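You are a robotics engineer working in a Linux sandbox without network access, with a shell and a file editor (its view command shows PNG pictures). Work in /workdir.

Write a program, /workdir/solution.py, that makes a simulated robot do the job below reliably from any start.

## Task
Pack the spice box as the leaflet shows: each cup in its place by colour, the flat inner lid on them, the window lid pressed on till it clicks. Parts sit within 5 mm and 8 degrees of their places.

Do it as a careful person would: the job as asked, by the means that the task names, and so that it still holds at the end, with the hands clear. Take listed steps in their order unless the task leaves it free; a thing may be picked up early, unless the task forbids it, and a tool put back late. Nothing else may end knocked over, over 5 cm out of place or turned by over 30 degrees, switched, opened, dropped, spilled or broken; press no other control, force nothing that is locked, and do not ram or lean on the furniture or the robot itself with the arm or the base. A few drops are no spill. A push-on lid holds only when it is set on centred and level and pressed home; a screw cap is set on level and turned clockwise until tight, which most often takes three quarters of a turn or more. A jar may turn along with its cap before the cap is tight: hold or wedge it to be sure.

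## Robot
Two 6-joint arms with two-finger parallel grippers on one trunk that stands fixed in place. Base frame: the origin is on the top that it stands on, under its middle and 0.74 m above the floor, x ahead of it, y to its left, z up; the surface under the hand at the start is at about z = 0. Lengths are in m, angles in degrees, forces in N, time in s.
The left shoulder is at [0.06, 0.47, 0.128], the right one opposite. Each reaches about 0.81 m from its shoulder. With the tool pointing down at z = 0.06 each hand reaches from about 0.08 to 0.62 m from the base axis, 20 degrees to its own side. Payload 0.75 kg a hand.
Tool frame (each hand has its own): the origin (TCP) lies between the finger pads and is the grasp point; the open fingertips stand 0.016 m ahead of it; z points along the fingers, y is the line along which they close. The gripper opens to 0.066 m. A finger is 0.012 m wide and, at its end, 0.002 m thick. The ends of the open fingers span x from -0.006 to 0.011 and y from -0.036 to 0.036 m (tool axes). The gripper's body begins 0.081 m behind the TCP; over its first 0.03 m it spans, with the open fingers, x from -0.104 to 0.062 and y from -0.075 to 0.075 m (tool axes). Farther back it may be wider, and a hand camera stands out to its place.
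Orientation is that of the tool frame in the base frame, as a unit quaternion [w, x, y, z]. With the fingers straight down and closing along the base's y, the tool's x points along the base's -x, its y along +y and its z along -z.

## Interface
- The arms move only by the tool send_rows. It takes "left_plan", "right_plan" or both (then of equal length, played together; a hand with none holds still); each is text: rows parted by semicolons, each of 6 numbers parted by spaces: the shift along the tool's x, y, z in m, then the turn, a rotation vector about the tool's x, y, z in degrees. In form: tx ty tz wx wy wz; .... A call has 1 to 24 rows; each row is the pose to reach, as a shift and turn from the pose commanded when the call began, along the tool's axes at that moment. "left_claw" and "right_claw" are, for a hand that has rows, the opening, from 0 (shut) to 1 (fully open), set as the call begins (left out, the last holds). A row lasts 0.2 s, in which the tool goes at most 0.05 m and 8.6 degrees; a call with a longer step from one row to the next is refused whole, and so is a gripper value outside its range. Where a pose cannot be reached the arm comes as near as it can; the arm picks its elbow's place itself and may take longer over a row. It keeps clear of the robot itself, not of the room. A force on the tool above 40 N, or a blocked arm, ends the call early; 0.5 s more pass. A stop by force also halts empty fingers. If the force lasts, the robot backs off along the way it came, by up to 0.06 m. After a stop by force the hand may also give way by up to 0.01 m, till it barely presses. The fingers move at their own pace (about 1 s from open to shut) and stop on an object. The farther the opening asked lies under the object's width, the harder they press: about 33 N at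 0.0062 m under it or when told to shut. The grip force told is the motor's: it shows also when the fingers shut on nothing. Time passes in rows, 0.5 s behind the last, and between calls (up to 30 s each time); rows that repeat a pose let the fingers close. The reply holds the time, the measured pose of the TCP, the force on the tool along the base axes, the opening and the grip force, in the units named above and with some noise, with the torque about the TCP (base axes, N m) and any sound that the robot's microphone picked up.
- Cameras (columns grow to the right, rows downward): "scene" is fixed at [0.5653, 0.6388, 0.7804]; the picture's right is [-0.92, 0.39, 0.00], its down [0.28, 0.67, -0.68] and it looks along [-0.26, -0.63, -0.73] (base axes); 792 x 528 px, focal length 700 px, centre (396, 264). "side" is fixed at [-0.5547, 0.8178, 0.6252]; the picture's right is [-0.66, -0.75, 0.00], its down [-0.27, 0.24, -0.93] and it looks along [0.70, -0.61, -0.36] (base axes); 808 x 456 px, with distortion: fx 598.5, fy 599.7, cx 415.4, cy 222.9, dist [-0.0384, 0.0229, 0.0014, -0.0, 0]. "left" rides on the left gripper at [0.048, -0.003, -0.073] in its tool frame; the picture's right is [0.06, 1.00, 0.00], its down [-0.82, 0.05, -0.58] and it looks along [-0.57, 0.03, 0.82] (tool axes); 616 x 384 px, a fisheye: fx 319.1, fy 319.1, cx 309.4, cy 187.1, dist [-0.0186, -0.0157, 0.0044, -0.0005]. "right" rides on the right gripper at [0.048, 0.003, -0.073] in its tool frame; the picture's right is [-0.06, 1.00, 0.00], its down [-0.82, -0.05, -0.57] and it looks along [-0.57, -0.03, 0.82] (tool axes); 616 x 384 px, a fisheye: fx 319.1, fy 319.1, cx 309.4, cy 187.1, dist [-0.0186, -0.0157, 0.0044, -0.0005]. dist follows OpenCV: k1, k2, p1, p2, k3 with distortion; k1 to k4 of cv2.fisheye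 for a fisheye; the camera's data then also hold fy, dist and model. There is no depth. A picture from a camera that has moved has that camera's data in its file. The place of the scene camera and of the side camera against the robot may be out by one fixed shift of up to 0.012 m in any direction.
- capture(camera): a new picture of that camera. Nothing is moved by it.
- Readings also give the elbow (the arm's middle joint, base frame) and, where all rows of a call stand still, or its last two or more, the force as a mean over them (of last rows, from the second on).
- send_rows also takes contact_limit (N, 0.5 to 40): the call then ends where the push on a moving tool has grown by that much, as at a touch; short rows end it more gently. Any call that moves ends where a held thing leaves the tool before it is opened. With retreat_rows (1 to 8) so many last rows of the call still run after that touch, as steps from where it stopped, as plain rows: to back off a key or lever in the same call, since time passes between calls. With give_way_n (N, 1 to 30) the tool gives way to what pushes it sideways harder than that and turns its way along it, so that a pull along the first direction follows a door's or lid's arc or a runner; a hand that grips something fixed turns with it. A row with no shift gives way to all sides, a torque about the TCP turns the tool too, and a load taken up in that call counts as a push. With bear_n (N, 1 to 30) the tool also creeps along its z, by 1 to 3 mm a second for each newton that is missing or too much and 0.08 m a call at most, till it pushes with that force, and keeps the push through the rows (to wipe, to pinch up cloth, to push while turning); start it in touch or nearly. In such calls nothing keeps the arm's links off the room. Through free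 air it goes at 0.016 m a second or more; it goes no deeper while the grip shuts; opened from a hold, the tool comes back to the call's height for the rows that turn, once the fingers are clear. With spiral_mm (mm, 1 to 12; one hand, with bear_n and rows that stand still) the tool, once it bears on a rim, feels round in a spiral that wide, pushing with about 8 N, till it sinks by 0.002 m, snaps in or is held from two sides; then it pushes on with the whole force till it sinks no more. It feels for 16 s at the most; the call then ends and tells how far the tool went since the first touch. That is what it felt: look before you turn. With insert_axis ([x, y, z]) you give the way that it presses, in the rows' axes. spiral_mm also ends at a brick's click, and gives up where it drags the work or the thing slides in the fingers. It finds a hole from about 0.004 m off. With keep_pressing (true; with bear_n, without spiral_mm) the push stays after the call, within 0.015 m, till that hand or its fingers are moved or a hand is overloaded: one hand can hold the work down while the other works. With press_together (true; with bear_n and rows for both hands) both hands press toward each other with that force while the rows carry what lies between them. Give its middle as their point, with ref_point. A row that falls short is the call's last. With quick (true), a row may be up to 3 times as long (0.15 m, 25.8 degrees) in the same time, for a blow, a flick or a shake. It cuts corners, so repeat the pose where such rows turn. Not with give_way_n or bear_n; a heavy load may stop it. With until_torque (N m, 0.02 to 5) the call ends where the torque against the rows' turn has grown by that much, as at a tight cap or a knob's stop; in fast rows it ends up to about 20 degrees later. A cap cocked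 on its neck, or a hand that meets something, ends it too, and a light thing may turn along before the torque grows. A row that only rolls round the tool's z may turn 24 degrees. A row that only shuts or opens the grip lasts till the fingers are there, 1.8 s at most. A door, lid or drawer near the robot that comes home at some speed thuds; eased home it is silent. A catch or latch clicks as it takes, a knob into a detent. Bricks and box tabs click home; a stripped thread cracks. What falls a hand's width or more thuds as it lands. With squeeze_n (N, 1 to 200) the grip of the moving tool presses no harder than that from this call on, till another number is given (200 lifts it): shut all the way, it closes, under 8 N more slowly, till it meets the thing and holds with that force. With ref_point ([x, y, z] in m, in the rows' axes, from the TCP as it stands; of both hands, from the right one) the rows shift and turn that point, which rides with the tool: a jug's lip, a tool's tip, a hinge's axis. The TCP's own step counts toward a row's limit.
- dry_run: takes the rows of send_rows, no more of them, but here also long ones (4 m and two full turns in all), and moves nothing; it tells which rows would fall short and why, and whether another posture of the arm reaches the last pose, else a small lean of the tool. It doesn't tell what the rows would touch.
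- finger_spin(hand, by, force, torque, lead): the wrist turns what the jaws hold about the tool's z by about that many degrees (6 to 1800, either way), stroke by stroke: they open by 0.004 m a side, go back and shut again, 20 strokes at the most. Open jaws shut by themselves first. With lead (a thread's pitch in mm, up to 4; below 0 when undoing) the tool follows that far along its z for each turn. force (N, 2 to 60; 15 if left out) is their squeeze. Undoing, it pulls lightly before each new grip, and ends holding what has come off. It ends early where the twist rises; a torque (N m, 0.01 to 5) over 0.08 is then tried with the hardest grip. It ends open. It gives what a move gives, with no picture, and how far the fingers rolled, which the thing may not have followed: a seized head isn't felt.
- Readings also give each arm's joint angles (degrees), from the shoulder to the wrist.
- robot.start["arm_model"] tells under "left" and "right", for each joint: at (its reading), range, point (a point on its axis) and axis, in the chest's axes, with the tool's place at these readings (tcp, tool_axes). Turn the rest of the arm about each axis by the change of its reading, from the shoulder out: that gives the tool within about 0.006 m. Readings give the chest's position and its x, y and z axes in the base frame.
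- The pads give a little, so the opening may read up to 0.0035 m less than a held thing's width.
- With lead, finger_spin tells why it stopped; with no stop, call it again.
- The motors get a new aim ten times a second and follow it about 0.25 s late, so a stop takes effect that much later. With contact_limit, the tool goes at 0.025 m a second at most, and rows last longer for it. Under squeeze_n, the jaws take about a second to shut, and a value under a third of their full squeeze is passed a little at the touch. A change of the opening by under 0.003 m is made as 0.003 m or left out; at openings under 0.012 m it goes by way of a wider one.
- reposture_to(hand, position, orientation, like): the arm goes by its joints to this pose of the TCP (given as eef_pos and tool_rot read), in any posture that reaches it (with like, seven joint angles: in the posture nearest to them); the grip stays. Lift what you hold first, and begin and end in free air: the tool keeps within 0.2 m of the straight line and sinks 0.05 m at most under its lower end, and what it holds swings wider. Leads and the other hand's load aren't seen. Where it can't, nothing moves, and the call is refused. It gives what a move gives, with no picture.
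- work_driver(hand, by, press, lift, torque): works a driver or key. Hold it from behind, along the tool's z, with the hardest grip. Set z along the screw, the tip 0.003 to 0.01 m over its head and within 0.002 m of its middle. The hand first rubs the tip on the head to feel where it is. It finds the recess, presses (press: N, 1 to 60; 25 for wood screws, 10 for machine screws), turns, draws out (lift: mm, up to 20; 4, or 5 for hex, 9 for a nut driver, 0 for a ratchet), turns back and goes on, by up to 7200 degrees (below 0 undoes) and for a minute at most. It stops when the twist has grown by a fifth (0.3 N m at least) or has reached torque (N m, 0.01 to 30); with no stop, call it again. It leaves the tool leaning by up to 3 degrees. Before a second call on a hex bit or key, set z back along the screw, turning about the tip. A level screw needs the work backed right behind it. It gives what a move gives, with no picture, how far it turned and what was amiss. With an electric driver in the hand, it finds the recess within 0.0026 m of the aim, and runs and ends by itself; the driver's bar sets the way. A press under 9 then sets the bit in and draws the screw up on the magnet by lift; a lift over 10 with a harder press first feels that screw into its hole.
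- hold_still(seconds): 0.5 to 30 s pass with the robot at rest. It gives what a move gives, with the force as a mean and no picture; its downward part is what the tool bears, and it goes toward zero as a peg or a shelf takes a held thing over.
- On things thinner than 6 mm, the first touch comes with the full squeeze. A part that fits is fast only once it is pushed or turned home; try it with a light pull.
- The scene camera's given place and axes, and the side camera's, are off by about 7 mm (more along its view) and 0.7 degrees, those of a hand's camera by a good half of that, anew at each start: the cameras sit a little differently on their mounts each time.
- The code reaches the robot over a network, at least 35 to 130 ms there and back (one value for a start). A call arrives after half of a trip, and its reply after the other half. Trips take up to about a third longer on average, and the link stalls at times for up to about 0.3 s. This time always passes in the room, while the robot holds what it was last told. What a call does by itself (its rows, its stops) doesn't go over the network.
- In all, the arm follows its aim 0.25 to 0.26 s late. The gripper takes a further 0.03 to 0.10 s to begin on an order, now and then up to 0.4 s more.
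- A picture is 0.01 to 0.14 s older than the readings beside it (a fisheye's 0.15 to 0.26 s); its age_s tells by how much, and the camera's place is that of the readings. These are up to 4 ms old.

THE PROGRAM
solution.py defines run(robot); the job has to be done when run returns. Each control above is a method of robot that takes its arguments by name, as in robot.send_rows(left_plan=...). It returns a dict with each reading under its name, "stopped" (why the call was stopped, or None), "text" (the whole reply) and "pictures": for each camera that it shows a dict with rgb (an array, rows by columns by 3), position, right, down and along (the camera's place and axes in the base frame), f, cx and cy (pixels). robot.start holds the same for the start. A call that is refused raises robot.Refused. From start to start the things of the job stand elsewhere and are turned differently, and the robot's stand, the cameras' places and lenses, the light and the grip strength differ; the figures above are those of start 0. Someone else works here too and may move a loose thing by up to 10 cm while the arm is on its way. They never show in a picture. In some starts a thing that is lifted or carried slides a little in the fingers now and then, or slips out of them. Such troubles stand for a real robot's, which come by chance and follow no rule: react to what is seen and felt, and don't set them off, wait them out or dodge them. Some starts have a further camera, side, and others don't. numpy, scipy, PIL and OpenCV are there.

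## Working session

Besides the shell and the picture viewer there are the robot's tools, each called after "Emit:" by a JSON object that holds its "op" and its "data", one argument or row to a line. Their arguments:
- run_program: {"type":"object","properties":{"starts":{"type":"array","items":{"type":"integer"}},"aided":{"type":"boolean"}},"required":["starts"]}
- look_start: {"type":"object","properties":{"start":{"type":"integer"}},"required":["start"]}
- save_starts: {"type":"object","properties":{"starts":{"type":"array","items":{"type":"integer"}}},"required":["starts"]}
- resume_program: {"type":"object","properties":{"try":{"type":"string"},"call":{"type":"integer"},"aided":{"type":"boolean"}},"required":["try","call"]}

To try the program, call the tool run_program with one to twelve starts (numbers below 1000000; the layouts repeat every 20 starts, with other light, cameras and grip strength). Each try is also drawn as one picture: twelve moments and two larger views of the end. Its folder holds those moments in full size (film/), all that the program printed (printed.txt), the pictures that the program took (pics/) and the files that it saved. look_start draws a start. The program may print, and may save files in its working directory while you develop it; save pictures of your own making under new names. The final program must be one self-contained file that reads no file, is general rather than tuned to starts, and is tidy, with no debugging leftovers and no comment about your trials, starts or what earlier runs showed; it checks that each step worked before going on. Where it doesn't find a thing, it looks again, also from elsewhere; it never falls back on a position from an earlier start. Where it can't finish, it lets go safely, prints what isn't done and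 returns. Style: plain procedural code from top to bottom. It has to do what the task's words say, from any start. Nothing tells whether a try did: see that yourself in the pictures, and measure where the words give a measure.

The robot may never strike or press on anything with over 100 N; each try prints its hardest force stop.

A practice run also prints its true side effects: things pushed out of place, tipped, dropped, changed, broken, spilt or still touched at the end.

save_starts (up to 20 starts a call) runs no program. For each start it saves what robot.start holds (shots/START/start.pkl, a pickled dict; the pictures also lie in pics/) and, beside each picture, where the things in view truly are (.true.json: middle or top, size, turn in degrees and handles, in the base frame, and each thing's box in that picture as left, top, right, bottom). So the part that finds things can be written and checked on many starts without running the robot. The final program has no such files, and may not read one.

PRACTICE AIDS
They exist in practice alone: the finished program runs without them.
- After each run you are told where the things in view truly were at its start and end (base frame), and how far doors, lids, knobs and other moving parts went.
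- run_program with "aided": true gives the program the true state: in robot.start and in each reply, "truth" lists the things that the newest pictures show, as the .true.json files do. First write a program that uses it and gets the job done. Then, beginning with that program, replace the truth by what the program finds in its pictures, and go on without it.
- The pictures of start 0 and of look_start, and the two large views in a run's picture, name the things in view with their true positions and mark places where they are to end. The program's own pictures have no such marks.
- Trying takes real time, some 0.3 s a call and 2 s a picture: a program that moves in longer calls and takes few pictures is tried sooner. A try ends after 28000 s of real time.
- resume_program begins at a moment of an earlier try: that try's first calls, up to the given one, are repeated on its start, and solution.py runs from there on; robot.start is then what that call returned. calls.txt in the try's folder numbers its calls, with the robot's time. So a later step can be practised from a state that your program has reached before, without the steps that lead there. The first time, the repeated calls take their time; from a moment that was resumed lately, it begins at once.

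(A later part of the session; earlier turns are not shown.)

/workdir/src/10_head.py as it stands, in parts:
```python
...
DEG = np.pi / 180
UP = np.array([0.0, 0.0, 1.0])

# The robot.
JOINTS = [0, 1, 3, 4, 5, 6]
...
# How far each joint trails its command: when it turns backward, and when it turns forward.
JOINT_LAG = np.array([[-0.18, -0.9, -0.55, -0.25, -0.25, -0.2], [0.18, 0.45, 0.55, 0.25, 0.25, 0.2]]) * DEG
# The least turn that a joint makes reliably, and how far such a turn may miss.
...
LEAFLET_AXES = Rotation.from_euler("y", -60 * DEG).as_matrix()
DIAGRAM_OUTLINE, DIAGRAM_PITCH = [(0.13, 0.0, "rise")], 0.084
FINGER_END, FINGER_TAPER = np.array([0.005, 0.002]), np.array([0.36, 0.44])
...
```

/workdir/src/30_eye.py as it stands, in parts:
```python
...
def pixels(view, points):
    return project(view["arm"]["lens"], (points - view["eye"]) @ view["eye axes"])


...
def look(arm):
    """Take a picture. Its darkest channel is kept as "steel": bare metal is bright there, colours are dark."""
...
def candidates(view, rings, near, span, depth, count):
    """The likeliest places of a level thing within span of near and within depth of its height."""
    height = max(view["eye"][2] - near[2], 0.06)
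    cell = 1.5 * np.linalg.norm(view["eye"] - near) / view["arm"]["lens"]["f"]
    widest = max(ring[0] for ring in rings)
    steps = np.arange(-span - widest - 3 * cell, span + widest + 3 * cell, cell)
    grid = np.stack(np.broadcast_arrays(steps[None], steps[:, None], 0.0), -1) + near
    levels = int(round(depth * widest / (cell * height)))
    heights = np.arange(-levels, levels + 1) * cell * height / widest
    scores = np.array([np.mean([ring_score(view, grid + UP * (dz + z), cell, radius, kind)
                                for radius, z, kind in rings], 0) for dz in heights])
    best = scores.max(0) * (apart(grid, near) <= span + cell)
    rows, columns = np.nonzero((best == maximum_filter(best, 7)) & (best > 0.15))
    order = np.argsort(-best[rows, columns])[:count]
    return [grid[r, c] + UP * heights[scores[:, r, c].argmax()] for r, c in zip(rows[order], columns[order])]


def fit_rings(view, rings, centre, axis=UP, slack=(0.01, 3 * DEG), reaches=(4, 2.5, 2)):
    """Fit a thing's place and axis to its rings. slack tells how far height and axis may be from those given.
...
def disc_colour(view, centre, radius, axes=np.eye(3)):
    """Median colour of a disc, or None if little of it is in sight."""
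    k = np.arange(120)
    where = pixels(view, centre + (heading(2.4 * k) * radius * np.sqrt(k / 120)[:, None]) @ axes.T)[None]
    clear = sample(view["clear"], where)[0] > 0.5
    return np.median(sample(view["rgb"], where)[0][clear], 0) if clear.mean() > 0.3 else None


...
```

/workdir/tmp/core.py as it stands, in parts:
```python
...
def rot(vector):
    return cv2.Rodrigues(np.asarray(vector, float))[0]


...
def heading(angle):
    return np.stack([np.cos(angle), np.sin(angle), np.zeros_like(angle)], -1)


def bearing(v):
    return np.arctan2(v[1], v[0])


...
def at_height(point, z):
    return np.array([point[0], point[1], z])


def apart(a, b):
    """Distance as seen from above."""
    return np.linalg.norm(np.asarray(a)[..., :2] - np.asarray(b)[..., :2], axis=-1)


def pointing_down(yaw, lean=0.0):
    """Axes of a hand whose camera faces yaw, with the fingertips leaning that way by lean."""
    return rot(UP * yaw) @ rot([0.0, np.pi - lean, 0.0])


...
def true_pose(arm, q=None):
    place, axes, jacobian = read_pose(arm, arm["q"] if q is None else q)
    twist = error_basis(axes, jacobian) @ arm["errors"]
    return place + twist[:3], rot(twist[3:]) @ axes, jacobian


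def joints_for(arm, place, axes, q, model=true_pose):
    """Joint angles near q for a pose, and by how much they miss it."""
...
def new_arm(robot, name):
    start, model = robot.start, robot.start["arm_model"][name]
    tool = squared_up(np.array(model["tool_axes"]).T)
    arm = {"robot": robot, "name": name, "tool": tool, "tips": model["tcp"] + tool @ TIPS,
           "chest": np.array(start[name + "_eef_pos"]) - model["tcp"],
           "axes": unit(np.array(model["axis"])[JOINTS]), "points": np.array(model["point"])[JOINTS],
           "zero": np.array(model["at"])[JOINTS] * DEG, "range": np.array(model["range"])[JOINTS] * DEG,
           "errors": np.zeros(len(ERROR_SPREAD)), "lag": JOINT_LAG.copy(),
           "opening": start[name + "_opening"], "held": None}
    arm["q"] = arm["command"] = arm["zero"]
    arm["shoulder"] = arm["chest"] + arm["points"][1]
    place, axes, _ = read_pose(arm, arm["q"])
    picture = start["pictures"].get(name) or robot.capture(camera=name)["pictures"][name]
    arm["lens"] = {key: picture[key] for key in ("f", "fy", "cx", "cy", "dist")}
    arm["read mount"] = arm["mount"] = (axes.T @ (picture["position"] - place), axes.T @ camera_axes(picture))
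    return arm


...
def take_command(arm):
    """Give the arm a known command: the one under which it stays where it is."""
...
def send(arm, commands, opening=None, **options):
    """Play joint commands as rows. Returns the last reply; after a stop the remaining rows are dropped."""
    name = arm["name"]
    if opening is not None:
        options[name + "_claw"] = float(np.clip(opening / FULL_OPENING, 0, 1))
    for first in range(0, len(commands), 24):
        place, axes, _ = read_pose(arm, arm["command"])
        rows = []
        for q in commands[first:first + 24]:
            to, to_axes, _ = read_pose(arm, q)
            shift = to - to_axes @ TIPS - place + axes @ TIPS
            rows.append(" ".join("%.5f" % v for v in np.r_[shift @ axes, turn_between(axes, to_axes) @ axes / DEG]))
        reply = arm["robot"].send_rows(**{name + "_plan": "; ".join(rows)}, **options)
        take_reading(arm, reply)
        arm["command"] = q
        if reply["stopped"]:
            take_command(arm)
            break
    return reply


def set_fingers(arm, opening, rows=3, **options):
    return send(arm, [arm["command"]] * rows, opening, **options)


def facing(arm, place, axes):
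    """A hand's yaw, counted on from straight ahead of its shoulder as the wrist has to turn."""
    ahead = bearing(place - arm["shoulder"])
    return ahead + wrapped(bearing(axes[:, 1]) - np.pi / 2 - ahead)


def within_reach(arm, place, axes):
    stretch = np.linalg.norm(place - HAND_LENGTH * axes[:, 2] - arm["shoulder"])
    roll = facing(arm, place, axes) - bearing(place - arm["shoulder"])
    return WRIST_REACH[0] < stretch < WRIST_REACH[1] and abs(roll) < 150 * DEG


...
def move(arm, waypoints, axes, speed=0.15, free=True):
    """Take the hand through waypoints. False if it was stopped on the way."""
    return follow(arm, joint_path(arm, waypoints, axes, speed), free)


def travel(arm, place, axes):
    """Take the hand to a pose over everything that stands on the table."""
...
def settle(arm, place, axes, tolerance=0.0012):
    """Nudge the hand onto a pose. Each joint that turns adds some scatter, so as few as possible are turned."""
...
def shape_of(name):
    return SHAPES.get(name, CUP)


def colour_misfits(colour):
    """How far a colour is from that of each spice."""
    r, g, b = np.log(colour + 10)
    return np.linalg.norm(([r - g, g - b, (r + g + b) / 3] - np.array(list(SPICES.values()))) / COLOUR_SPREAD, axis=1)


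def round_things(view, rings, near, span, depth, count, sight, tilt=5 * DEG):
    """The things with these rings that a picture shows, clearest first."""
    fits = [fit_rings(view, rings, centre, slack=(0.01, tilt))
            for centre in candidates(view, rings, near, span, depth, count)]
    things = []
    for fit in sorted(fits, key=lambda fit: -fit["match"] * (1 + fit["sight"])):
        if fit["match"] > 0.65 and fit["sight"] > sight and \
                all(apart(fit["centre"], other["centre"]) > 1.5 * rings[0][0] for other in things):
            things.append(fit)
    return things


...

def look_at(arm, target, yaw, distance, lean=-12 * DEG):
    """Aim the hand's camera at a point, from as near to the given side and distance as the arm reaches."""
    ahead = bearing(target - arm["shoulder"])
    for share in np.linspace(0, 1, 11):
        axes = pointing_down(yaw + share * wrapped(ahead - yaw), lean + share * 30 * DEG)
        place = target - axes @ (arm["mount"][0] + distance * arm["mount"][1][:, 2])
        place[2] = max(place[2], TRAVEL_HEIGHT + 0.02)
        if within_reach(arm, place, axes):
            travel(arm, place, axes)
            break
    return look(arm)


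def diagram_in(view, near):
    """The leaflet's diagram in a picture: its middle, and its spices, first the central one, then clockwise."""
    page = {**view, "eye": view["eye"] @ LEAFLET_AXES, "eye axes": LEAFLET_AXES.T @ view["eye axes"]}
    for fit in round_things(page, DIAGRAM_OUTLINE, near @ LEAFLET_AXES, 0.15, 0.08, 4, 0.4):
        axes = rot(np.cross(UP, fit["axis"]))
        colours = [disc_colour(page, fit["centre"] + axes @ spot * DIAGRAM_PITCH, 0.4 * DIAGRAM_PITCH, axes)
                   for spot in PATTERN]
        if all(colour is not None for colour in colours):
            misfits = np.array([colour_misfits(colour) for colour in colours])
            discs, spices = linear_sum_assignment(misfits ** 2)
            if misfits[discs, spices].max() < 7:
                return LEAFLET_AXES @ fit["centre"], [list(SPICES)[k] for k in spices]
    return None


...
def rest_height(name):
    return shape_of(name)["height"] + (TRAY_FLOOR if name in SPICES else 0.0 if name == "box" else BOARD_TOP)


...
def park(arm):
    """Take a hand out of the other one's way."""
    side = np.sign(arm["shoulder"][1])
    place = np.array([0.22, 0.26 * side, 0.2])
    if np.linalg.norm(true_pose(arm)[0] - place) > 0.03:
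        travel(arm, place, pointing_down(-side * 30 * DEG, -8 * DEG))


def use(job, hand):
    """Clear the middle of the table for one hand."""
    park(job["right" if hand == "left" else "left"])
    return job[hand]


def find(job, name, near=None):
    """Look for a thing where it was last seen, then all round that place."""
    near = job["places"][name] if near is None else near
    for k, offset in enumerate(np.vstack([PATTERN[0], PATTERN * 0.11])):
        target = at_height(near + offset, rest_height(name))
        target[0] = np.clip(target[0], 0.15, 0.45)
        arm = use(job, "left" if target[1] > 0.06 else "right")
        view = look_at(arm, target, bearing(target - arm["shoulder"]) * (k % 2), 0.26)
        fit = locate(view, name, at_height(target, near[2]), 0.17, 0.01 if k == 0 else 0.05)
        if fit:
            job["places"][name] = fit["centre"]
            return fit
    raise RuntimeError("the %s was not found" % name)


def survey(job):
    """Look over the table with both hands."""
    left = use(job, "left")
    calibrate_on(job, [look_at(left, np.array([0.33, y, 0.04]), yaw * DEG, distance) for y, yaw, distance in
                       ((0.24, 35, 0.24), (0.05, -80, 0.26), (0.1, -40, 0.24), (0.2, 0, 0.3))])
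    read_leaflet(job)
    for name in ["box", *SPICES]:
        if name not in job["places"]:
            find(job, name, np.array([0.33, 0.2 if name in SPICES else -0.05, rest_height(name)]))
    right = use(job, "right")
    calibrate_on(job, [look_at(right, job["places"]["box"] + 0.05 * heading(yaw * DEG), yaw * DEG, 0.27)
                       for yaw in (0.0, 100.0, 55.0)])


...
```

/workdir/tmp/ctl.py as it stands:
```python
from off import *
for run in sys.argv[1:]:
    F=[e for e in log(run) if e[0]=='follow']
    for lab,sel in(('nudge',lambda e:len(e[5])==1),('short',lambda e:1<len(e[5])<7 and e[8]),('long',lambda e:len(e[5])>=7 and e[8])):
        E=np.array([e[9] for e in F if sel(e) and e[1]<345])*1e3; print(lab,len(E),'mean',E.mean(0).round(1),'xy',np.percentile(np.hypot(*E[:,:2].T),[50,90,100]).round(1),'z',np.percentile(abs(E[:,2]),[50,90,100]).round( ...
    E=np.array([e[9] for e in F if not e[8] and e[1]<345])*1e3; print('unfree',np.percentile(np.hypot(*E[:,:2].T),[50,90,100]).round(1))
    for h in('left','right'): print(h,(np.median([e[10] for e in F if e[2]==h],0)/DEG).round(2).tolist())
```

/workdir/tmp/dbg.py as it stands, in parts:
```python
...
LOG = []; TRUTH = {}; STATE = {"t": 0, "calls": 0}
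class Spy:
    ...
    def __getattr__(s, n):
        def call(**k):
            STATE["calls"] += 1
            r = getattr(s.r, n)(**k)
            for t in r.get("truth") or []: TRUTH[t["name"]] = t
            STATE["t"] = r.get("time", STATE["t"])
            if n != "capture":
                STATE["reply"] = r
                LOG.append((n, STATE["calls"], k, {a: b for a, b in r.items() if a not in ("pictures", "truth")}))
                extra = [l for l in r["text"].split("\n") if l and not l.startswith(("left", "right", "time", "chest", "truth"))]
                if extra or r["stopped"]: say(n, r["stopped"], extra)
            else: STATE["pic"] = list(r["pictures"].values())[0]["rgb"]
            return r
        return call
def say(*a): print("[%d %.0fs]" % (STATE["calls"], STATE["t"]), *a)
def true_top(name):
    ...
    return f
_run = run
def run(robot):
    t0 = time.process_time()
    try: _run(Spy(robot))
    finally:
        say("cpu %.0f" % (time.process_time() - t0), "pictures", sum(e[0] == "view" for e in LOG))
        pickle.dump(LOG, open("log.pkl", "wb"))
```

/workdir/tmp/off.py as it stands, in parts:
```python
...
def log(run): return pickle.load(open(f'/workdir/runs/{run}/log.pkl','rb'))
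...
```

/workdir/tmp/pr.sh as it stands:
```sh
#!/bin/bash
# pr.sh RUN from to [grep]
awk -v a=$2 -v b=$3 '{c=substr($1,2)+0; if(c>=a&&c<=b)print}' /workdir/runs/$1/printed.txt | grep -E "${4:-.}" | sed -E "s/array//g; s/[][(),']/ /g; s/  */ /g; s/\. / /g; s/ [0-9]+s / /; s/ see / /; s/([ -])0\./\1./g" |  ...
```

View /workdir/tmp/l.png

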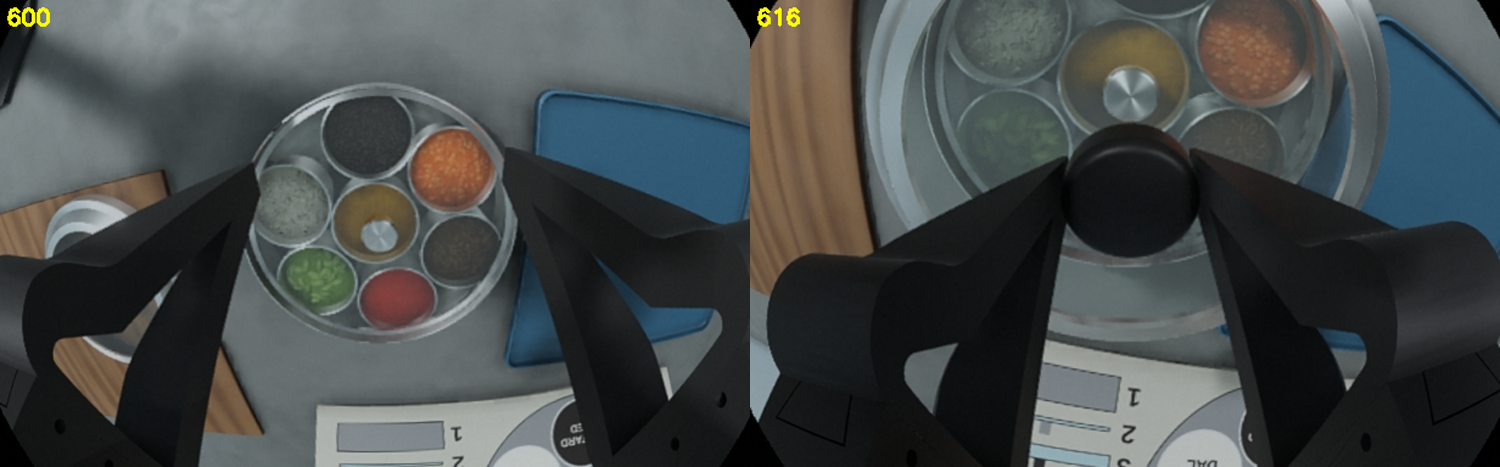

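```bash
cd /workdir; python3 - <<'E'
s=open('src/10_head.py').read()
s=s[:s.index('# The robot.')]+'''# The robot. Points of the hand are in its own axes, from between the fingertips.
JOINTS = [0, 1, 3, 4, 5, 6]
FULL_OPENING = 0.066
TIPS = np.array([0.0025, 0.0, 0.016])
HAND_LENGTH, WRIST_REACH = 0.216, (0.2, 0.568)
HAND_BODY = np.array([[x, y, z] for z in (-0.097, -0.15) for x, y in
                      ((-0.104, -0.03), (-0.104, 0.03), (0.062, -0.03), (0.062, 0.03), (0, -0.075), (0, 0.075))])
FINGER_EDGES = [((-0.0254, 0.0058, -0.056), (-0.0065, 0.0004, -0.004), 14),
                ((-0.0035, 0.0, 0.0), (0.0035, 0.0, 0.0), 6),
                ((0.0056, 0.0032, -0.003), (0.0122, 0.0178, -0.036), 12)]
FINGER_OUTLINE = np.array([[-0.036, 0.009, -0.086], [-0.005, 0.0, 0.0], [0.005, 0.0, 0.0], [0.005, 0.002, 0.0],
                           [0.0135, 0.021, -0.043], [0.0135, 0.2, -0.043], [-0.036, 0.2, -0.086]])
# A finger's half width and thickness at its end, and how they grow along it.
FINGER_END, FINGER_TAPER = np.array([0.005, 0.002]), np.array([0.36, 0.44])
# How far the joints, the arm's foot and the hand may be from where the motors read them.
ERROR_SPREAD = np.r_[np.array([1, 0.7, 0.7, 3, 3, 3]) * DEG, [0.006] * 3, [0.003] * 3, [0.3 * DEG] * 3]
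# By how much a command has to lead each joint: when it turns backward, and when it turns forward.
JOINT_LEAD = np.array([[-0.18, -1.55, -1.0, -0.15, -0.25, -0.2], [0.18, -0.3, 0.0, 0.2, 0.25, 0.15]]) * DEG
# The least turn that a joint makes reliably, and how far such a turn may miss.
JOINT_STEP = np.array([0.15, 0.15, 0.2, 0.2, 0.2, 0.3]) * DEG
JOINT_SCATTER = 0.12 * DEG

# The things. A ring is (radius, height from the thing's top, how it looks); "match" is the share of the rings
# that has to show. A thing is gripped where it is "width" wide, with the fingertips "depth" below its top.
CUP = {"rings": [(0.0274, 0.0, "rim")], "match": 0.62, "radius": 0.028, "height": 0.036,
       "width": 0.056, "depth": 0.008, "squeeze": 20, "window": 0.0}
BOX = {"rings": [(0.088, 0.0, "either")], "match": 0.7, "radius": 0.0895, "height": 0.048,
       "inside": 0.087, "floor": 0.003}
INNER_LID = {"rings": [(0.0812, -0.0121, "rise"), (0.0857, -0.0122, "fall"), (0.0107, 0.0, "fall")],
             "match": 0.55, "radius": 0.0855, "height": 0.0165, "width": 0.0214, "depth": 0.008, "squeeze": 200,
             "window": 0.079, "seat": 0.0555}
WINDOW_LID = {"rings": [(0.0677, -0.0213, "rise"), (0.076, -0.0217, "fall"), (0.0913, -0.0348, "either"),
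                        (0.016, -0.0011, "rise")],
              "match": 0.5, "radius": 0.093, "height": 0.049, "width": 0.032, "depth": 0.014, "squeeze": 200,
              "window": 0.065, "seat": 0.086}
SHAPES = {"box": BOX, "inner lid": INNER_LID, "window lid": WINDOW_LID}
RIM_WIDTH = 0.0012
TRAY_FLOOR, TRAY_MARGIN, BOARD_TOP = 0.004, 0.07, 0.008
# The heights at which empty fingertips and the foot of a carried cup clear what stands on the table.
TRAVEL_HEIGHT, CARRY_HEIGHT = 0.1, 0.06

# The places in the box, in steps of PITCH: the middle one, then clockwise from the far side.
PATTERN = np.array([[0, 0, 0]] + [[np.cos(k * np.pi / 3), -np.sin(k * np.pi / 3), 0] for k in range(6)])
PITCH = 0.0585
FILLING_ORDER = (1, 2, 6, 3, 5, 4, 0)

# The spices' colours as (log red/green, log green/blue, log brightness).
SPICES = {"turmeric": (0.22, 1.3, 4.8), "chilli": (1.15, 0.23, 4.25), "cardamom": (-0.24, 0.66, 4.6),
          "urad": (-0.01, 0.08, 5.15), "mustard": (0.07, 0.02, 3.7), "masoor": (0.57, 0.65, 4.75),
          "cumin": (0.26, 0.4, 4.4)}
COLOUR_SPREAD = np.array([0.05, 0.05, 0.35]) + np.abs(list(SPICES.values())) * [0.05, 0.12, 0]

# The leaflet leans back, facing the robot. Its axes: up the page, to the left, out of the page.
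LEAFLET_AXES = Rotation.from_euler("y", -60 * DEG).as_matrix()
DIAGRAM = {"rings": [(0.13, 0.0, "rise")], "match": 0.7, "radius": 0.13, "pitch": 0.084}
'''
open('src/10_head.py','w').write(s)
for f in ('src/20_arm.py','src/40_move.py','tmp/dbg.py'):
    s=open(f).read().replace('JOINT_LAG','JOINT_LEAD').replace('"lag"','"lead"'); open(f,'w').write(s)
s=open('tmp/dbg.py').read().replace('"chest", "truth")','"chest", "truth", "stops so far", "stopped")'); open('tmp/dbg.py','w').write(s)
s=open('src/20_arm.py').read().replace('"held": None}','"held": None, "heard": ""}'); open('src/20_arm.py','w').write(s)
s=open('src/40_move.py').read().replace('''        arm["command"] = q
        if reply''','''        arm["command"] = q
        arm["heard"] += str(reply.get("heard") or "")
        if reply'''); open('src/40_move.py','w').write(s)
s=open('src/30_eye.py').read()
s=s.replace('''    cell = 1.5 * np.linalg.norm(view["eye"] - near) / view["arm"]["lens"]["f"]
    widest = max(ring[0] for ring in rings)
''','''    widest = max(ring[0] for ring in rings)
    cell = max(1.5 * np.linalg.norm(view["eye"] - near) / view["arm"]["lens"]["f"], widest / 90, span / 180)
''')
open('src/30_eye.py','w').write(s)
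s=open('src/50_find.py').read()
a=s.index('def round_things'); b=s.index('def look_at')
s=s[:a]+'''def round_things(view, shape, near, span, depth, sight, axis=UP, tilt=5 * DEG):
    """The things of a shape that a picture shows within span of near and within depth of its height."""
    fits = [fit_rings(view, shape["rings"], near, axis, (0.01, tilt))]
    if span > shape["radius"] or fits[0]["match"] < shape["match"] + 0.25:
        fits += [fit_rings(view, shape["rings"], centre, axis, (0.01, tilt)) for centre in
                 candidates(view, shape["rings"][:2], near, span, depth, int(2 + 3 * span / shape["radius"]))]
    things = []
    for fit in sorted(fits, key=lambda fit: -fit["match"] * (1 + fit["sight"])):
        if fit["match"] > shape["match"] and fit["sight"] > sight and \\
                all(apart(fit["centre"], other["centre"]) > 1.5 * shape["radius"] for other in things):
            things.append(fit)
    return things


def spices_of(view, cup, leeway=0.0):
    """The spices that a cup may hold, by its colour: the likeliest, and those within leeway of that."""
    colour = disc_colour(view, cup["centre"] - 0.004 * cup["axis"], 0.015)
    if colour is None:
        return []
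    misfits = colour_misfits(colour)
    return [name for name, misfit in zip(SPICES, misfits) if misfit <= min(misfits.min(), 4.5) + leeway]


def cups_in(view, near, span, depth=0.006):
    """The cups that a picture shows, by the names of their spices."""
    return {name: cup for cup in reversed(round_things(view, CUP, near, span, depth, 0.6))
            if cup["match"] > 0.75 for name in spices_of(view, cup)}


def locate(view, name, near, span=0.02, depth=0.006, sight=0.45, axis=UP, tilt=5 * DEG):
    """One thing in a picture, or None."""
    for fit in round_things(view, shape_of(name), near, span, depth, sight, axis, tilt):
        if name not in SPICES or name in spices_of(view, fit, 2.0 * (apart(fit["centre"], near) < 0.02)):
            return fit
    return None


'''+s[b:]
s=s.replace('round_things(page, DIAGRAM_OUTLINE, near @ LEAFLET_AXES, 0.15, 0.08, 4, 0.4)','round_things(page, DIAGRAM, near @ LEAFLET_AXES, 0.15, 0.08, 0.4)').replace('DIAGRAM_PITCH','DIAGRAM["pitch"]').replace('.max() < 7','.max() < 5')
a=s.index('def find(job'); b=s.index('def survey')
s=s[:a]+'''def find(job, name, near=None):
    """Look for a thing where it was last seen, then all round that place."""
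    near = job["places"][name] if near is None else near
    for k, offset in enumerate(np.vstack([PATTERN[0], PATTERN * 0.11])):
        target = at_height(near + offset, rest_height(name))
        target[0] = np.clip(target[0], 0.17, 0.45 if name in SHAPES else 0.4)
        arm = use(job, "left" if target[1] > 0.06 else "right")
        view = look_at(arm, target, bearing(target - arm["shoulder"]) * (1 - k % 2), 0.26)
        fit = (locate(view, name, target, 0.17, 0.01, 0.5)
               or locate(view, name, target + 0.03 * UP, 0.17, 0.025, 0.5, tilt=15 * DEG))
        if fit:
            job["places"][name] = fit["centre"]
            return fit
    raise RuntimeError("the %s was not found" % name)


'''+s[b:]
s=s.replace('''    right = use(job, "right")
    calibrate_on''','''    job["tray"] = np.array([job["places"][name] for name in SPICES])
    right = use(job, "right")
    calibrate_on''')
open('src/50_find.py','w').write(s)
E
cat > src/60_hold.py <<'E'


# ---------------------------------------------------------------- choosing grips and ways

def room_to_cups(job, name, points):
    others = np.array([job["places"][other] for other in SPICES if other != name])
    return apart(points[..., None, :], others).min(-1) - CUP["radius"]


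def room_to_wall(job, points, inside):
    out = apart(points, job["places"]["box"])
    return np.where(inside, BOX["inside"] - out, out - BOX["radius"])


def over_box(job, points):
    return apart(points, job["places"]["box"]) < BOX["inside"]


def room_about(job, name, points):
    """How far points are from the other cups and from the wall of the box, as seen from above."""
    return np.minimum(room_to_cups(job, name, points), room_to_wall(job, points, over_box(job, points)))


def finger_room(job, name, place, axes):
    """How far the fingers can stand off a thing before they meet another cup or the rim of the box."""
    def backs(level):
        half_width, thickness = FINGER_END + FINGER_TAPER * (CUP["depth"] + level)
        return place + np.array([[x * half_width, y * (CUP["radius"] + thickness), 0]
                                 for x in (-1, 0, 1) for y in (-1, 1)]) @ axes.T

    if name not in SPICES or place[2] > BOX["height"] + 0.015:
        return 0.01
    return min(room_to_cups(job, name, backs(0.0)).min(),
               room_to_wall(job, backs(BOX["height"] - place[2]), over_box(job, place)).min())


def pose_cost(job, arm, name, place, yaw, lean):
    """How awkward it is to hold a thing at a place with the hand turned so; infinite if it can't be done."""
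    axes = pointing_down(yaw, lean)
    if not (within_reach(arm, place + 0.05 * UP, axes) and within_reach(arm, place, axes)):
        return np.inf
    body = place - shape_of(name)["depth"] * UP + HAND_BODY @ axes.T
    body_room = min(((body - job["leaflet"]) @ LEAFLET_AXES[:, 2]).min(), apart(body, [0, 0]).min() - 0.03)
    return (0.3 * (facing(arm, place, axes) - 0.3 * bearing(place - arm["shoulder"])) ** 2 + abs(lean) / (10 * DEG)
            + (max(0.04 - body_room, 0) / 0.005) ** 2
            + (max(0.007 - finger_room(job, name, place, axes), 0) / 0.002) ** 2)


def plan_grip(job, arm, name, goal, most_lean=25 * DEG):
    """The hand's axes for taking a thing and for setting it down at a goal, or None if the arm can't do both."""
    yaws = np.arange(-180, 180, 2) * DEG
    best, plan = np.inf, None
    for lean in np.array([0, 4, 8, -8, 12, 16, -16, 20, 25]) * DEG:
        if abs(lean) > min(most_lean, 5 * DEG * best):
            break
        costs = np.array([[pose_cost(job, arm, name, place, yaw, lean) for yaw in yaws]
                          for place in (job["places"][name], goal)])
        if costs.min(1).sum() < best:
            best, plan = costs.min(1).sum(), [pointing_down(yaw, lean) for yaw in yaws[costs.argmin(1)]]
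    return plan


def free_spot(job, name):
    """The roomiest spot for a cup on the bare table that both hands reach."""
    spots = np.mgrid[9:26, -9:10, 0:1].reshape(3, -1).T * 0.01 + UP * CUP["height"]
    spots = np.array([spot for spot in spots if all(within_reach(job[hand], spot + 0.06 * UP, pointing_down(0.0))
                                                    for hand in ("left", "right"))])
    room = np.min([room_to_wall(job, spots, False), room_to_cups(job, name, spots),
                   apart(spots[:, None], job["tray"]).min(1) - TRAY_MARGIN, apart(spots, [0, 0]) - 0.06], 0)
    return spots[np.argmax(np.minimum(room, 0.08) + 0.1 * spots[:, 0] - 0.02 * np.abs(spots[:, 1]))]


def way_round(job, arm, name, start, goal):
    """A corner between two points that takes a cup round the other cups rather than over them."""
    best, corner = np.inf, (start + goal) / 2
    for via in (start + goal) / 2 + np.mgrid[-5:6, -5:6, 0:1].reshape(3, -1).T * 0.025:
        if within_reach(arm, via, pointing_down(0.0)) and 0.13 < via[0] < max(start[0], goal[0], 0.36):
            way = np.vstack([np.linspace(start, via, 20), np.linspace(via, goal, 20)])
            overlap = np.clip(CUP["radius"] + 0.004 - room_about(job, name, way[1:]), 0, 0.01)
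            cost = np.sum(apart(way[1:], way[:-1]) * (1 + overlap / 0.002))
            if cost < best:
                best, corner = cost, via
    return corner


# ---------------------------------------------------------------- taking, carrying, setting down

def gripping(arm):
    return arm["held"] is not None and abs(arm["opening"] - shape_of(arm["held"]["name"])["width"]) < 0.007


def held_place(arm):
    hand, axes, _ = true_pose(arm)
    return hand + axes @ arm["held"]["offset"]


def check_held(arm):
    """Measure how the held thing sits in the fingers. Returns the picture with that thing blanked out, or None."""
    if not gripping(arm):
        return None
    held, view = arm["held"], look(arm)
    shape, axes = shape_of(held["name"]), view["hand axes"]
    fit = locate(view, held["name"], held_place(arm), 0.008, 0.008, 0.3, axes @ held["axis"])
    if not fit:
        return None
    held["offset"], held["axis"] = (fit["centre"] - view["hand"]) @ axes, fit["axis"] @ axes
    circle = heading(np.arange(80) * np.pi / 40) @ rot(np.cross(UP, fit["axis"])).T
    top, foot = (fit["centre"] + fit["axis"] * z for z in (shape["rings"][0][1], -shape["height"]))
    beyond = np.ones_like(view["clear"])
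    for value, outline in ((0, np.vstack([end + circle * (shape["radius"] + 0.002) for end in (top, foot)])),
                           (1, top + circle * shape["window"])):
        cv2.fillConvexPoly(beyond, cv2.convexHull(pixels(view, outline).astype(np.int32)), value)
    view["clear"] *= beyond
    return view


def holding_at(arm, place, axes):
    """The hand's pose, near the given axes, that has the held thing level at a place."""
    axes = rot(np.cross(axes @ arm["held"]["axis"], UP)) @ axes
    return place - axes @ arm["held"]["offset"], axes


def bring(arm, place, axes, tolerance=0.0012):
    """Bring the held thing to a place in free air."""
    hand, axes = holding_at(arm, place, axes)
    return move(arm, [hand], axes, 0.05) and settle(arm, hand, axes, tolerance)


def set_down(arm, place, axes):
    """Lower the held thing onto a place, and a little farther, so that it surely stands."""
    hand, axes = holding_at(arm, place - 0.003 * UP, axes)
    return move(arm, [hand], axes, 0.02, False)


def rise(arm, by, speed=0.05):
    place, axes, _ = true_pose(arm)
    return move(arm, [place + by * UP], axes, speed, False)


def let_go(job, arm):
    """Open the fingers as far as there is room, and draw them up and away."""
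    name = arm["held"]["name"]
    shape, job["places"][name] = shape_of(name), held_place(arm)
    if gripping(arm):
        room = finger_room(job, name, job["places"][name], true_pose(arm)[1])
        set_fingers(arm, shape["width"] + 2 * np.clip(room - 0.001, 0.0012, 0.006))
    arm["held"] = None
    rise(arm, shape["depth"] + 0.022, 0.04)
    set_fingers(arm, FULL_OPENING, 1 + int((FULL_OPENING - arm["opening"]) / 0.013))


def take(job, arm, name, axes):
    """Close in on a thing, looking again at each step, and grip it. False if it isn't in the fingers after that."""
    shape, planned = shape_of(name), job["places"][name]
    travel(arm, planned + 0.045 * UP, axes)
    room = finger_room(job, name, planned, axes)
    if room < 0.003:
        set_fingers(arm, shape["width"] + 0.006, 1)
    for height in (0.015, 0.004, -shape["depth"], -shape["depth"]):
        fit = locate(look(arm), name, job["places"][name], sight=0.4)
        if not fit or apart(fit["centre"], planned) > 0.015:
            rise(arm, 0.03)
            set_fingers(arm, FULL_OPENING, 1)
            return False
        job["places"][name] = fit["centre"]
        if true_pose(arm)[0][2] > fit["centre"][2] + height + 0.004:
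            move(arm, [fit["centre"] + height * UP], axes, 0.05, room > 0.003)
        if height < 0.01:
            settle(arm, fit["centre"] + height * UP, axes, 0.0012 if room > 0.003 or height > 0 else 0.003)
    set_fingers(arm, 0.0, 6, squeeze_n=shape["squeeze"])
    hand, axes, _ = true_pose(arm)
    arm["held"] = {"name": name, "offset": (fit["centre"] - hand) @ axes * [1, 0, 1], "axis": fit["axis"] @ axes,
                   "from": fit["centre"], "axes": axes}
    if gripping(arm) and rise(arm, 0.014) and check_held(arm):
        return True
    if gripping(arm):
        move(arm, [hand], axes, 0.03, False)
    let_go(job, arm)
    return False


def carry(job, arm, goal, axes):
    """Lift the held thing to the height of a goal and carry it there."""
    name, start = arm["held"]["name"], held_place(arm)
    if start[2] < goal[2] - 0.004 and not rise(arm, goal[2] - start[2] + 0.002, 0.08):
        return False
    end, axes = holding_at(arm, goal, axes)
    corners = [way_round(job, arm, name, at_height(start, goal[2]), goal) + end - goal] if name in SPICES else []
    return move(arm, corners + [end], axes)


def note_surroundings(job, view, name):
    """Note the box and the other cups if a picture shows them near the hand, in case they have been moved there."""
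    found = cups_in(view, at_height(view["hand"], CUP["height"]), 0.08)
    found["box"] = locate(view, "box", at_height(view["hand"], BOX["height"]), 0.14, 0.004, 0.4, tilt=0.1 * DEG)
    for other, fit in found.items():
        if fit and other != name and apart(fit["centre"], job["places"][other]) > 0.015:
            job["places"][other] = fit["centre"]


def set_aside(job, arm):
    """Put down whatever the hand holds: a cup where both hands reach it, a lid where it lay."""
    name, spot, axes = (arm["held"][key] for key in ("name", "from", "axes"))
    for _ in range(3):
        if name in SPICES:
            spot, lean = free_spot(job, name), np.arcsin(-arm["held"]["axis"][0])
            yaw = min(np.arange(-180, 180, 5) * DEG, key=lambda yaw: (pose_cost(job, arm, name, spot, yaw, lean),
                                                                      abs(yaw)))
            axes = pointing_down(yaw, lean)
        view = gripping(arm) and carry(job, arm, spot + CARRY_HEIGHT * UP, axes) and check_held(arm)
        if not view or name not in SPICES:
            break
        note_surroundings(job, view, name)
        if apart(spot, free_spot(job, name)) < 0.015:
            break
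    if gripping(arm) and bring(arm, spot + 0.008 * UP, axes, 0.004):
        set_down(arm, spot, axes)
    done = gripping(arm)
    let_go(job, arm)
    return done
E
cat > src/70_task.py <<'E'


# ---------------------------------------------------------------- the cups

def place_in_box(job, name):
    """A cup's place. The pattern turns with the cups that are in it already, should the box have been turned."""
    box, steps = job["places"]["box"], dict(zip(job["order"], PATTERN))
    turns = [bearing(job["places"][other] - box) - bearing(steps[other])
             for other in job["packed"] if steps[other].any()]
    turn = bearing(heading(np.array(turns)).sum(0))
    return at_height(box + rot(UP * turn) @ steps[name] * PITCH, box[2] - BOX["height"] + BOX["floor"] + CUP["height"])


def way_in(job, name):
    """The point near a cup's place where it has the most room to go down."""
    place = place_in_box(job, name)
    spots = place + np.mgrid[-24:25, -24:25, 0:1].reshape(3, -1).T * 0.0005
    room = np.minimum(room_about(job, name, spots), CUP["radius"] + 0.006)
    return spots[np.argmax(room - 0.1 * apart(spots, place))]


def follow_box(job, view):
    """Refine the places of the box and its cups from a picture taken above it. False if the box isn't there."""
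    places = job["places"]
    box = locate(view, "box", places["box"], 0.01, 0.003, 0.18, tilt=0.1 * DEG)
    if not box or abs(box["centre"][2] - places["box"][2]) > 0.003:
        return False
    shift = (box["centre"] - places["box"]) * min(1.0, 2.5 * box["sight"] * box["match"] ** 3)
    for name in ["box", *job["packed"]]:
        places[name] = places[name] + shift
    return True


def look_into_box(job, yaw):
    """Take a picture of the whole box, wherever it stands now, and note its place."""
    for turn in np.array([0, 40, -40, 80]) * DEG:
        view = look_at(use(job, "right"), job["places"]["box"] + 0.02 * heading(yaw + turn), yaw + turn, 0.22)
        box = locate(view, "box", job["places"]["box"], 0.02, 0.005, 0.6, tilt=0.3 * DEG)
        if box:
            job["places"]["box"] = box["centre"]
            return view
        find(job, "box")
    raise RuntimeError("the box could not be made out")


def inspect_cups(job):
    """Look at the cups in the box, and list as packed those that stand level in their places."""
    expected = {name for name in SPICES if name in job["packed"] or over_box(job, job["places"][name])}
    cups = {}
    for yaw in np.array([0, 70, -60]) * DEG:
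        view = look_into_box(job, yaw)
        floor = place_in_box(job, job["order"][0])
        cups = {**cups_in(view, floor, 0.07), **cups}
        for name in expected - set(cups):
            cup = locate(view, name, at_height(job["places"][name], floor[2]))
            if cup:
                cups[name] = cup
        if expected <= set(cups):
            break
    job["places"].update({name: cup["centre"] for name, cup in cups.items()})
    standing = [name for name, cup in cups.items() if over_box(job, cup["centre"])
                and abs(cup["centre"][2] - floor[2]) < 0.004 and cup["axis"][2] > np.cos(7 * DEG)]
    job["packed"] = [name for name in job["packed"] if name in standing]
    job["packed"] = [name for name in standing if apart(job["places"][name], place_in_box(job, name))
                     < (0.0042 if name in job["packed"] else 0.0035)]
    return set(cups)


def stand_in_box(job, arm, axes):
    """Lower the held cup between its neighbours, looking at each step, and stand it in its place."""
    name = arm["held"]["name"]
    if not (carry(job, arm, way_in(job, name) + CARRY_HEIGHT * UP, axes)):
        return False
    for height, aim in ((0.05, way_in), (0.041, way_in), (0.016, way_in), (0.005, place_in_box)):
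        view = check_held(arm)
        if not view or (not follow_box(job, view) and height > BOX["height"]):
            return False
        goal = aim(job, name) + height * UP
        if not bring(arm, goal, axes, 0.0012 if height > CUP["height"] else 0.002):
            return False
        if held_place(arm)[2] > goal[2] + 0.008:
            return False
    return set_down(arm, place_in_box(job, name), axes)


def move_cup(job, name):
    """Take a cup one step on: into the box if the right hand reaches it, else to where that hand does."""
    to_box = plan_grip(job, job["right"], name, place_in_box(job, name), 12 * DEG)
    across = None
    if not to_box and job["places"][name][1] > 0.03 and apart(job["places"][name], free_spot(job, name)) > 0.03:
        across = plan_grip(job, job["left"], name, free_spot(job, name))
    if across:
        if take(job, use(job, "left"), name, across[0]) and set_aside(job, job["left"]):
            return
    else:
        to_box = to_box or plan_grip(job, job["right"], name, place_in_box(job, name))
        if not to_box:
            raise RuntimeError("the %s cup or its place is out of reach" % name)
        arm = use(job, "right")
        if take(job, arm, name, to_box[0]):
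            if stand_in_box(job, arm, to_box[1]):
                let_go(job, arm)
            else:
                set_aside(job, arm)
            if name in inspect_cups(job):
                return
    find(job, name)


def pack_cups(job):
    tries = dict.fromkeys(SPICES, 0)
    while len(job["packed"]) < len(SPICES):
        name = next(job["order"][k] for k in FILLING_ORDER if job["order"][k] not in job["packed"])
        tries[name] += 1
        if tries[name] > 10:
            raise RuntimeError("the %s cup could not be stood in its place" % name)
        move_cup(job, name)


# ---------------------------------------------------------------- the lids

def seat_of(job, name):
    return job["places"]["box"] + UP * (SHAPES[name]["seat"] - BOX["height"])


def lay_on_box(job, arm, axes):
    """Centre the held lid over the box, level, and lower it till it rests."""
    name = arm["held"]["name"]
    height = SHAPES[name]["height"]
    view = carry(job, arm, job["places"]["box"] + UP * (height + 0.035), axes) and check_held(arm)
    if not (view and follow_box(job, view)):
        return False
    return (bring(arm, job["places"]["box"] + UP * (height + 0.014), axes) and check_held(arm)
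            and bring(arm, job["places"]["box"] + UP * (height + 0.004), axes, 0.0007)
            and set_down(arm, seat_of(job, name), axes))


def clicked(arm):
    return "snap" in arm["heard"] or "click" in arm["heard"]


def press_home(arm):
    """Press straight down, harder step by step, till the lid clicks. Then take the weight off it."""
    aim, axes, _ = true_pose(arm, arm["command"])
    start, rest = true_pose(arm)[0], arm["command"]
    for _ in range(18):
        last = clicked(arm)
        aim = aim - 0.003 * UP - 0.4 * at_height(true_pose(arm)[0] - start, 0.0)
        reply = send(arm, [joints_for(arm, aim, axes, arm["command"])[0]] * 2)
        if last or reply["stopped"] or np.linalg.norm(reply[arm["name"] + "_ft_force"]) > 35:
            break
    send(arm, list(np.linspace(arm["command"], rest, 4)[1:]))
    return clicked(arm)


def lid_is_on(job, name):
    """Look whether a lid sits level and centred at its height on the box."""
    for yaw in np.array([0, 60]) * DEG:
        view = look_at(job["right"], job["places"]["box"] + 0.01 * heading(yaw), yaw, 0.25)
        seat = seat_of(job, name)
        lid = locate(view, name, seat, 0.03, 0.012, 0.55)
        if lid:
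            job["places"][name] = lid["centre"]
            if abs(lid["centre"][2] - seat[2]) < 0.003 and lid["axis"][2] > np.cos(2 * DEG):
                return True
    return False


def put_on_lid(job, name):
    arm = use(job, "right")
    look_into_box(job, 0.0)
    find(job, name, np.array([0.4, -0.42, 0.0]))
    for _ in range(8):
        plan = plan_grip(job, arm, name, seat_of(job, name))
        if not plan:
            raise RuntimeError("the %s or the box is out of reach" % name)
        if take(job, arm, name, plan[0]):
            arm["heard"] = ""
            if lay_on_box(job, arm, plan[1]):
                home = name == "inner lid" or press_home(arm)
                let_go(job, arm)
                if lid_is_on(job, name) and home:
                    return
            else:
                set_aside(job, arm)
                look_into_box(job, 0.0)
        find(job, name)
    raise RuntimeError("the %s could not be seated" % name)


# ---------------------------------------------------------------- the job

def hands_clear(job):
    for arm in (job["left"], job["right"]):
        if arm["held"]:
            set_aside(job, arm)
        park(arm)


def run(robot):
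    job = {"left": new_arm(robot, "left"), "right": new_arm(robot, "right"),
           "places": {}, "sightings": [], "packed": []}
    lids = ["inner lid", "window lid"]
    try:
        take_command(job["left"])
        take_command(job["right"])
        survey(job)
        pack_cups(job)
        while lids:
            put_on_lid(job, lids[0])
            lids.pop(0)
        print("The spice box is packed and its window lid has clicked home.")
    except (RuntimeError, robot.Refused) as trouble:
        print("Stopped: %s." % trouble)
        print("Not in place:", ", ".join([name + " cup" for name in SPICES if name not in job["packed"]] + lids))
    try:
        hands_clear(job)
    except robot.Refused as trouble:
        print("The hands could not be drawn back: %s." % trouble)
E
python3 - <<'E'
s=open('/workdir/tmp/dbg.py').read()
s=s.replace('''def say(*a): print("[%d %.0fs]" % (STATE["calls"], STATE["t"]), *a)''','''OUT = open("trace.txt", "w"); EVENTS = []
def say(*a): print("[%d %.0fs]" % (STATE["calls"], STATE["t"]), *a, file=OUT, flush=True)
def event(t): EVENTS.append("%d:%s" % (STATE["calls"], t)); say("EVENT", t)''')
s=s.replace('''say(n, r["stopped"], extra)''','''say(n, r["stopped"], extra); event(r.get("heard") or str(r["stopped"])[26:60])''')
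s=s.replace('''_run = run
''','''def traced(n):
    f = globals()[n]
    def g(*a, **k):
        nm = [x for x in a if isinstance(x, str)] + [x["name"][0] for x in a if isinstance(x, dict) and "name" in x]
        if n not in ("follow_box", "check_held"): say(">>", n, *nm)
        r = f(*a, **k)
        if n == "inspect_cups":
            j = a[0]; say("PACKED", [(c[:3], c in j["packed"], ((j["places"][c] - place_in_box(j, c)) * 1e3).round(1)) for c in r])
            if set(r) - set(j["packed"]): event("off " + ",".join(set(r) - set(j["packed"])))
        elif n == "check_held" and r: say("  held", (a[0]["held"]["offset"] * 1e3).round(1), (a[0]["held"]["axis"][:2] / DEG).round(1), a[0]["opening"])
        elif n not in ("move_cup", "put_on_lid") and not r: event("!" + n + " " + " ".join(nm))
        return r
    globals()[n] = g
for n in "move_cup put_on_lid take set_aside stand_in_box lay_on_box press_home lid_is_on inspect_cups find follow_box check_held".split(): traced(n)
_run = run
''')
s=s.replace('''        pickle.dump(LOG''','''        print("; ".join(EVENTS)[:700], "| cpu %.0f" % (time.process_time() - t0))
        pickle.dump(LOG''')
open('/workdir/tmp/dbg.py','w').write(s)
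E
sed -i 's/printed.txt/trace.txt/' tmp/pr.sh; ./build.sh tmp/dbg.py; python3 -m pyflakes tmp/core.py 2>&1 | head
```

```text
python3.13: No module named pyflakes
```

Emit:
{"op": "run_program", "data": {
  "starts": [1,2],
  "aided": true
}}

```text
start 1: the program ran to its end; ended at 648 s after 471 calls; force stops 0; side effects: none; picture: runs/010_start1/film.png
truly, at the start (base frame, m): spice box middle [0.325, -0.07, 0.024], turned -90.0 degrees; turmeric cup middle [0.263, 0.115, 0.022], turned 97.0 degrees; chilli powder cup middle [0.34, 0.242, 0.022], turned 92.0 degrees; cardamom cup middle [0.422, 0.102, 0.022], turned 92.0 degrees; urad dal cup middle [0.251, 0.199, 0.022], turned -131.0 degrees; mustard seed cup middle [0.415, 0.292, 0.022], turned 92.0 degrees; masoor dal cup middle [0.344, 0.146, 0.022], turned 92.0 degrees; cumin cup middle [0.262, 0.286, 0.022], turned 92.0 degrees; flat inner lid middle [0.477, -0.481, 0.016], turned -179.0 degrees; window lid middle [0.317, -0.289, 0.033], turned 90.0 degrees; spice cup tray middle [0.34, 0.194, 0.006], turned -88.0 degrees; spice box leaflet middle [0.62, 0.04, 0.133], turned -90.0 degrees; lid board middle [0.375, -0.365, 0.004], turned -90.0 degrees; blue napkin middle [0.342, 0.469, 0.014], its own corners [[0.364, 0.5, 0.001], [0.417, 0.448, 0.002], [0.39, 0.417, 0.009], [0.25, 0.551, 0.001]], 33% lying open
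truly, at the end (base frame, m): spice box middle [0.325, -0.069, 0.024], turned -89.0 degrees; turmeric cup middle [0.325, -0.069, 0.021], turned 70.0 degrees; chilli powder cup middle [0.384, -0.069, 0.021], turned 57.0 degrees; cardamom cup middle [0.357, -0.119, 0.021], turned -11.0 degrees; urad dal cup middle [0.299, -0.122, 0.021], turned -114.0 degrees; mustard seed cup middle [0.267, -0.07, 0.021], turned 56.0 degrees; masoor dal cup middle [0.297, -0.018, 0.021], turned 7.0 degrees; cumin cup middle [0.354, -0.018, 0.021], turned 123.0 degrees; flat inner lid middle [0.325, -0.069, 0.047], turned -99.0 degrees; window lid middle [0.325, -0.069, 0.062], turned 96.0 degrees; spice cup tray middle [0.34, 0.194, 0.006], turned -88.0 degrees; lid board middle [0.375, -0.365, 0.004], turned -90.0 degrees; blue napkin middle [0.342, 0.469, 0.014], its own corners [[0.364, 0.5, 0.001], [0.417, 0.448, 0.002], [0.39, 0.417, 0.009], [0.25, 0.551, 0.001]], 33% lying open
The spice box is packed and its window lid has clicked home.
463:snap | cpu 36

start 2: the program ran to its end; ended at 719 s after 505 calls; force stops 0; side effects: none; picture: runs/010_start2/film.png
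truly, at the start (base frame, m): spice box middle [0.325, -0.021, 0.024], turned -179.0 degrees; turmeric cup middle [0.22, 0.155, 0.022], turned 90.0 degrees; chilli powder cup middle [0.297, 0.298, 0.022], turned 90.0 degrees; cardamom cup middle [0.373, 0.155, 0.022], turned 90.0 degrees; urad dal cup middle [0.22, 0.25, 0.022], turned 90.0 degrees; mustard seed cup middle [0.387, 0.345, 0.022], turned 86.0 degrees; masoor dal cup middle [0.297, 0.202, 0.022], turned 90.0 degrees; cumin cup middle [0.22, 0.345, 0.022], turned 90.0 degrees; flat inner lid middle [0.468, -0.476, 0.016], turned -144.0 degrees; window lid middle [0.28, -0.244, 0.033], turned 92.0 degrees; spice cup tray middle [0.295, 0.25, 0.006], turned -90.0 degrees; lid board middle [0.342, -0.318, 0.004], turned -88.0 degrees; spice box leaflet middle [0.57, 0.09, 0.133], turned -90.0 degrees; folded red t-shirt middle [0.112, -0.669, 0.031], turned -89.0 degrees; folded teal t-shirt middle [0.115, -0.665, 0.01], turned -91.0 degrees; blue napkin middle [0.293, 0.519, 0.014], its own corners [[0.314, 0.549, 0.001], [0.368, 0.497, 0.002], [0.34, 0.467, 0.009], [0.201, 0.601, 0.001]], 33% lying open
truly, at the end (base frame, m): spice box middle [0.328, -0.017, 0.024], turned -179.0 degrees; turmeric cup middle [0.327, -0.018, 0.021], turned -3.0 degrees; chilli powder cup middle [0.386, -0.017, 0.021], turned 54.0 degrees; cardamom cup middle [0.357, -0.067, 0.021], turned -16.0 degrees; urad dal cup middle [0.301, -0.07, 0.021], turned 110.0 degrees; mustard seed cup middle [0.268, -0.014, 0.021], turned 39.0 degrees; masoor dal cup middle [0.3, 0.035, 0.021], turned 0.0 degrees; cumin cup middle [0.356, 0.035, 0.021], turned 121.0 degrees; flat inner lid middle [0.328, -0.017, 0.047], turned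 -125.0 degrees; window lid middle [0.328, -0.017, 0.062], turned 98.0 degrees; spice cup tray middle [0.295, 0.25, 0.006], turned -90.0 degrees; lid board middle [0.342, -0.318, 0.004], turned -88.0 degrees; blue napkin middle [0.293, 0.519, 0.014], its own corners [[0.314, 0.549, 0.001], [0.368, 0.497, 0.002], [0.34, 0.467, 0.009], [0.201, 0.601, 0.001]], 33% lying open; spice box leaflet middle [0.57, 0.09, 0.133], turned -90.0 degrees
The spice box is packed and its window lid has clicked home.
26:!take chilli l; 459:nd): the held thing left the tool;; 460:!lay_on_box r; 462:!set_aside r; 497:snap | cpu 56
```

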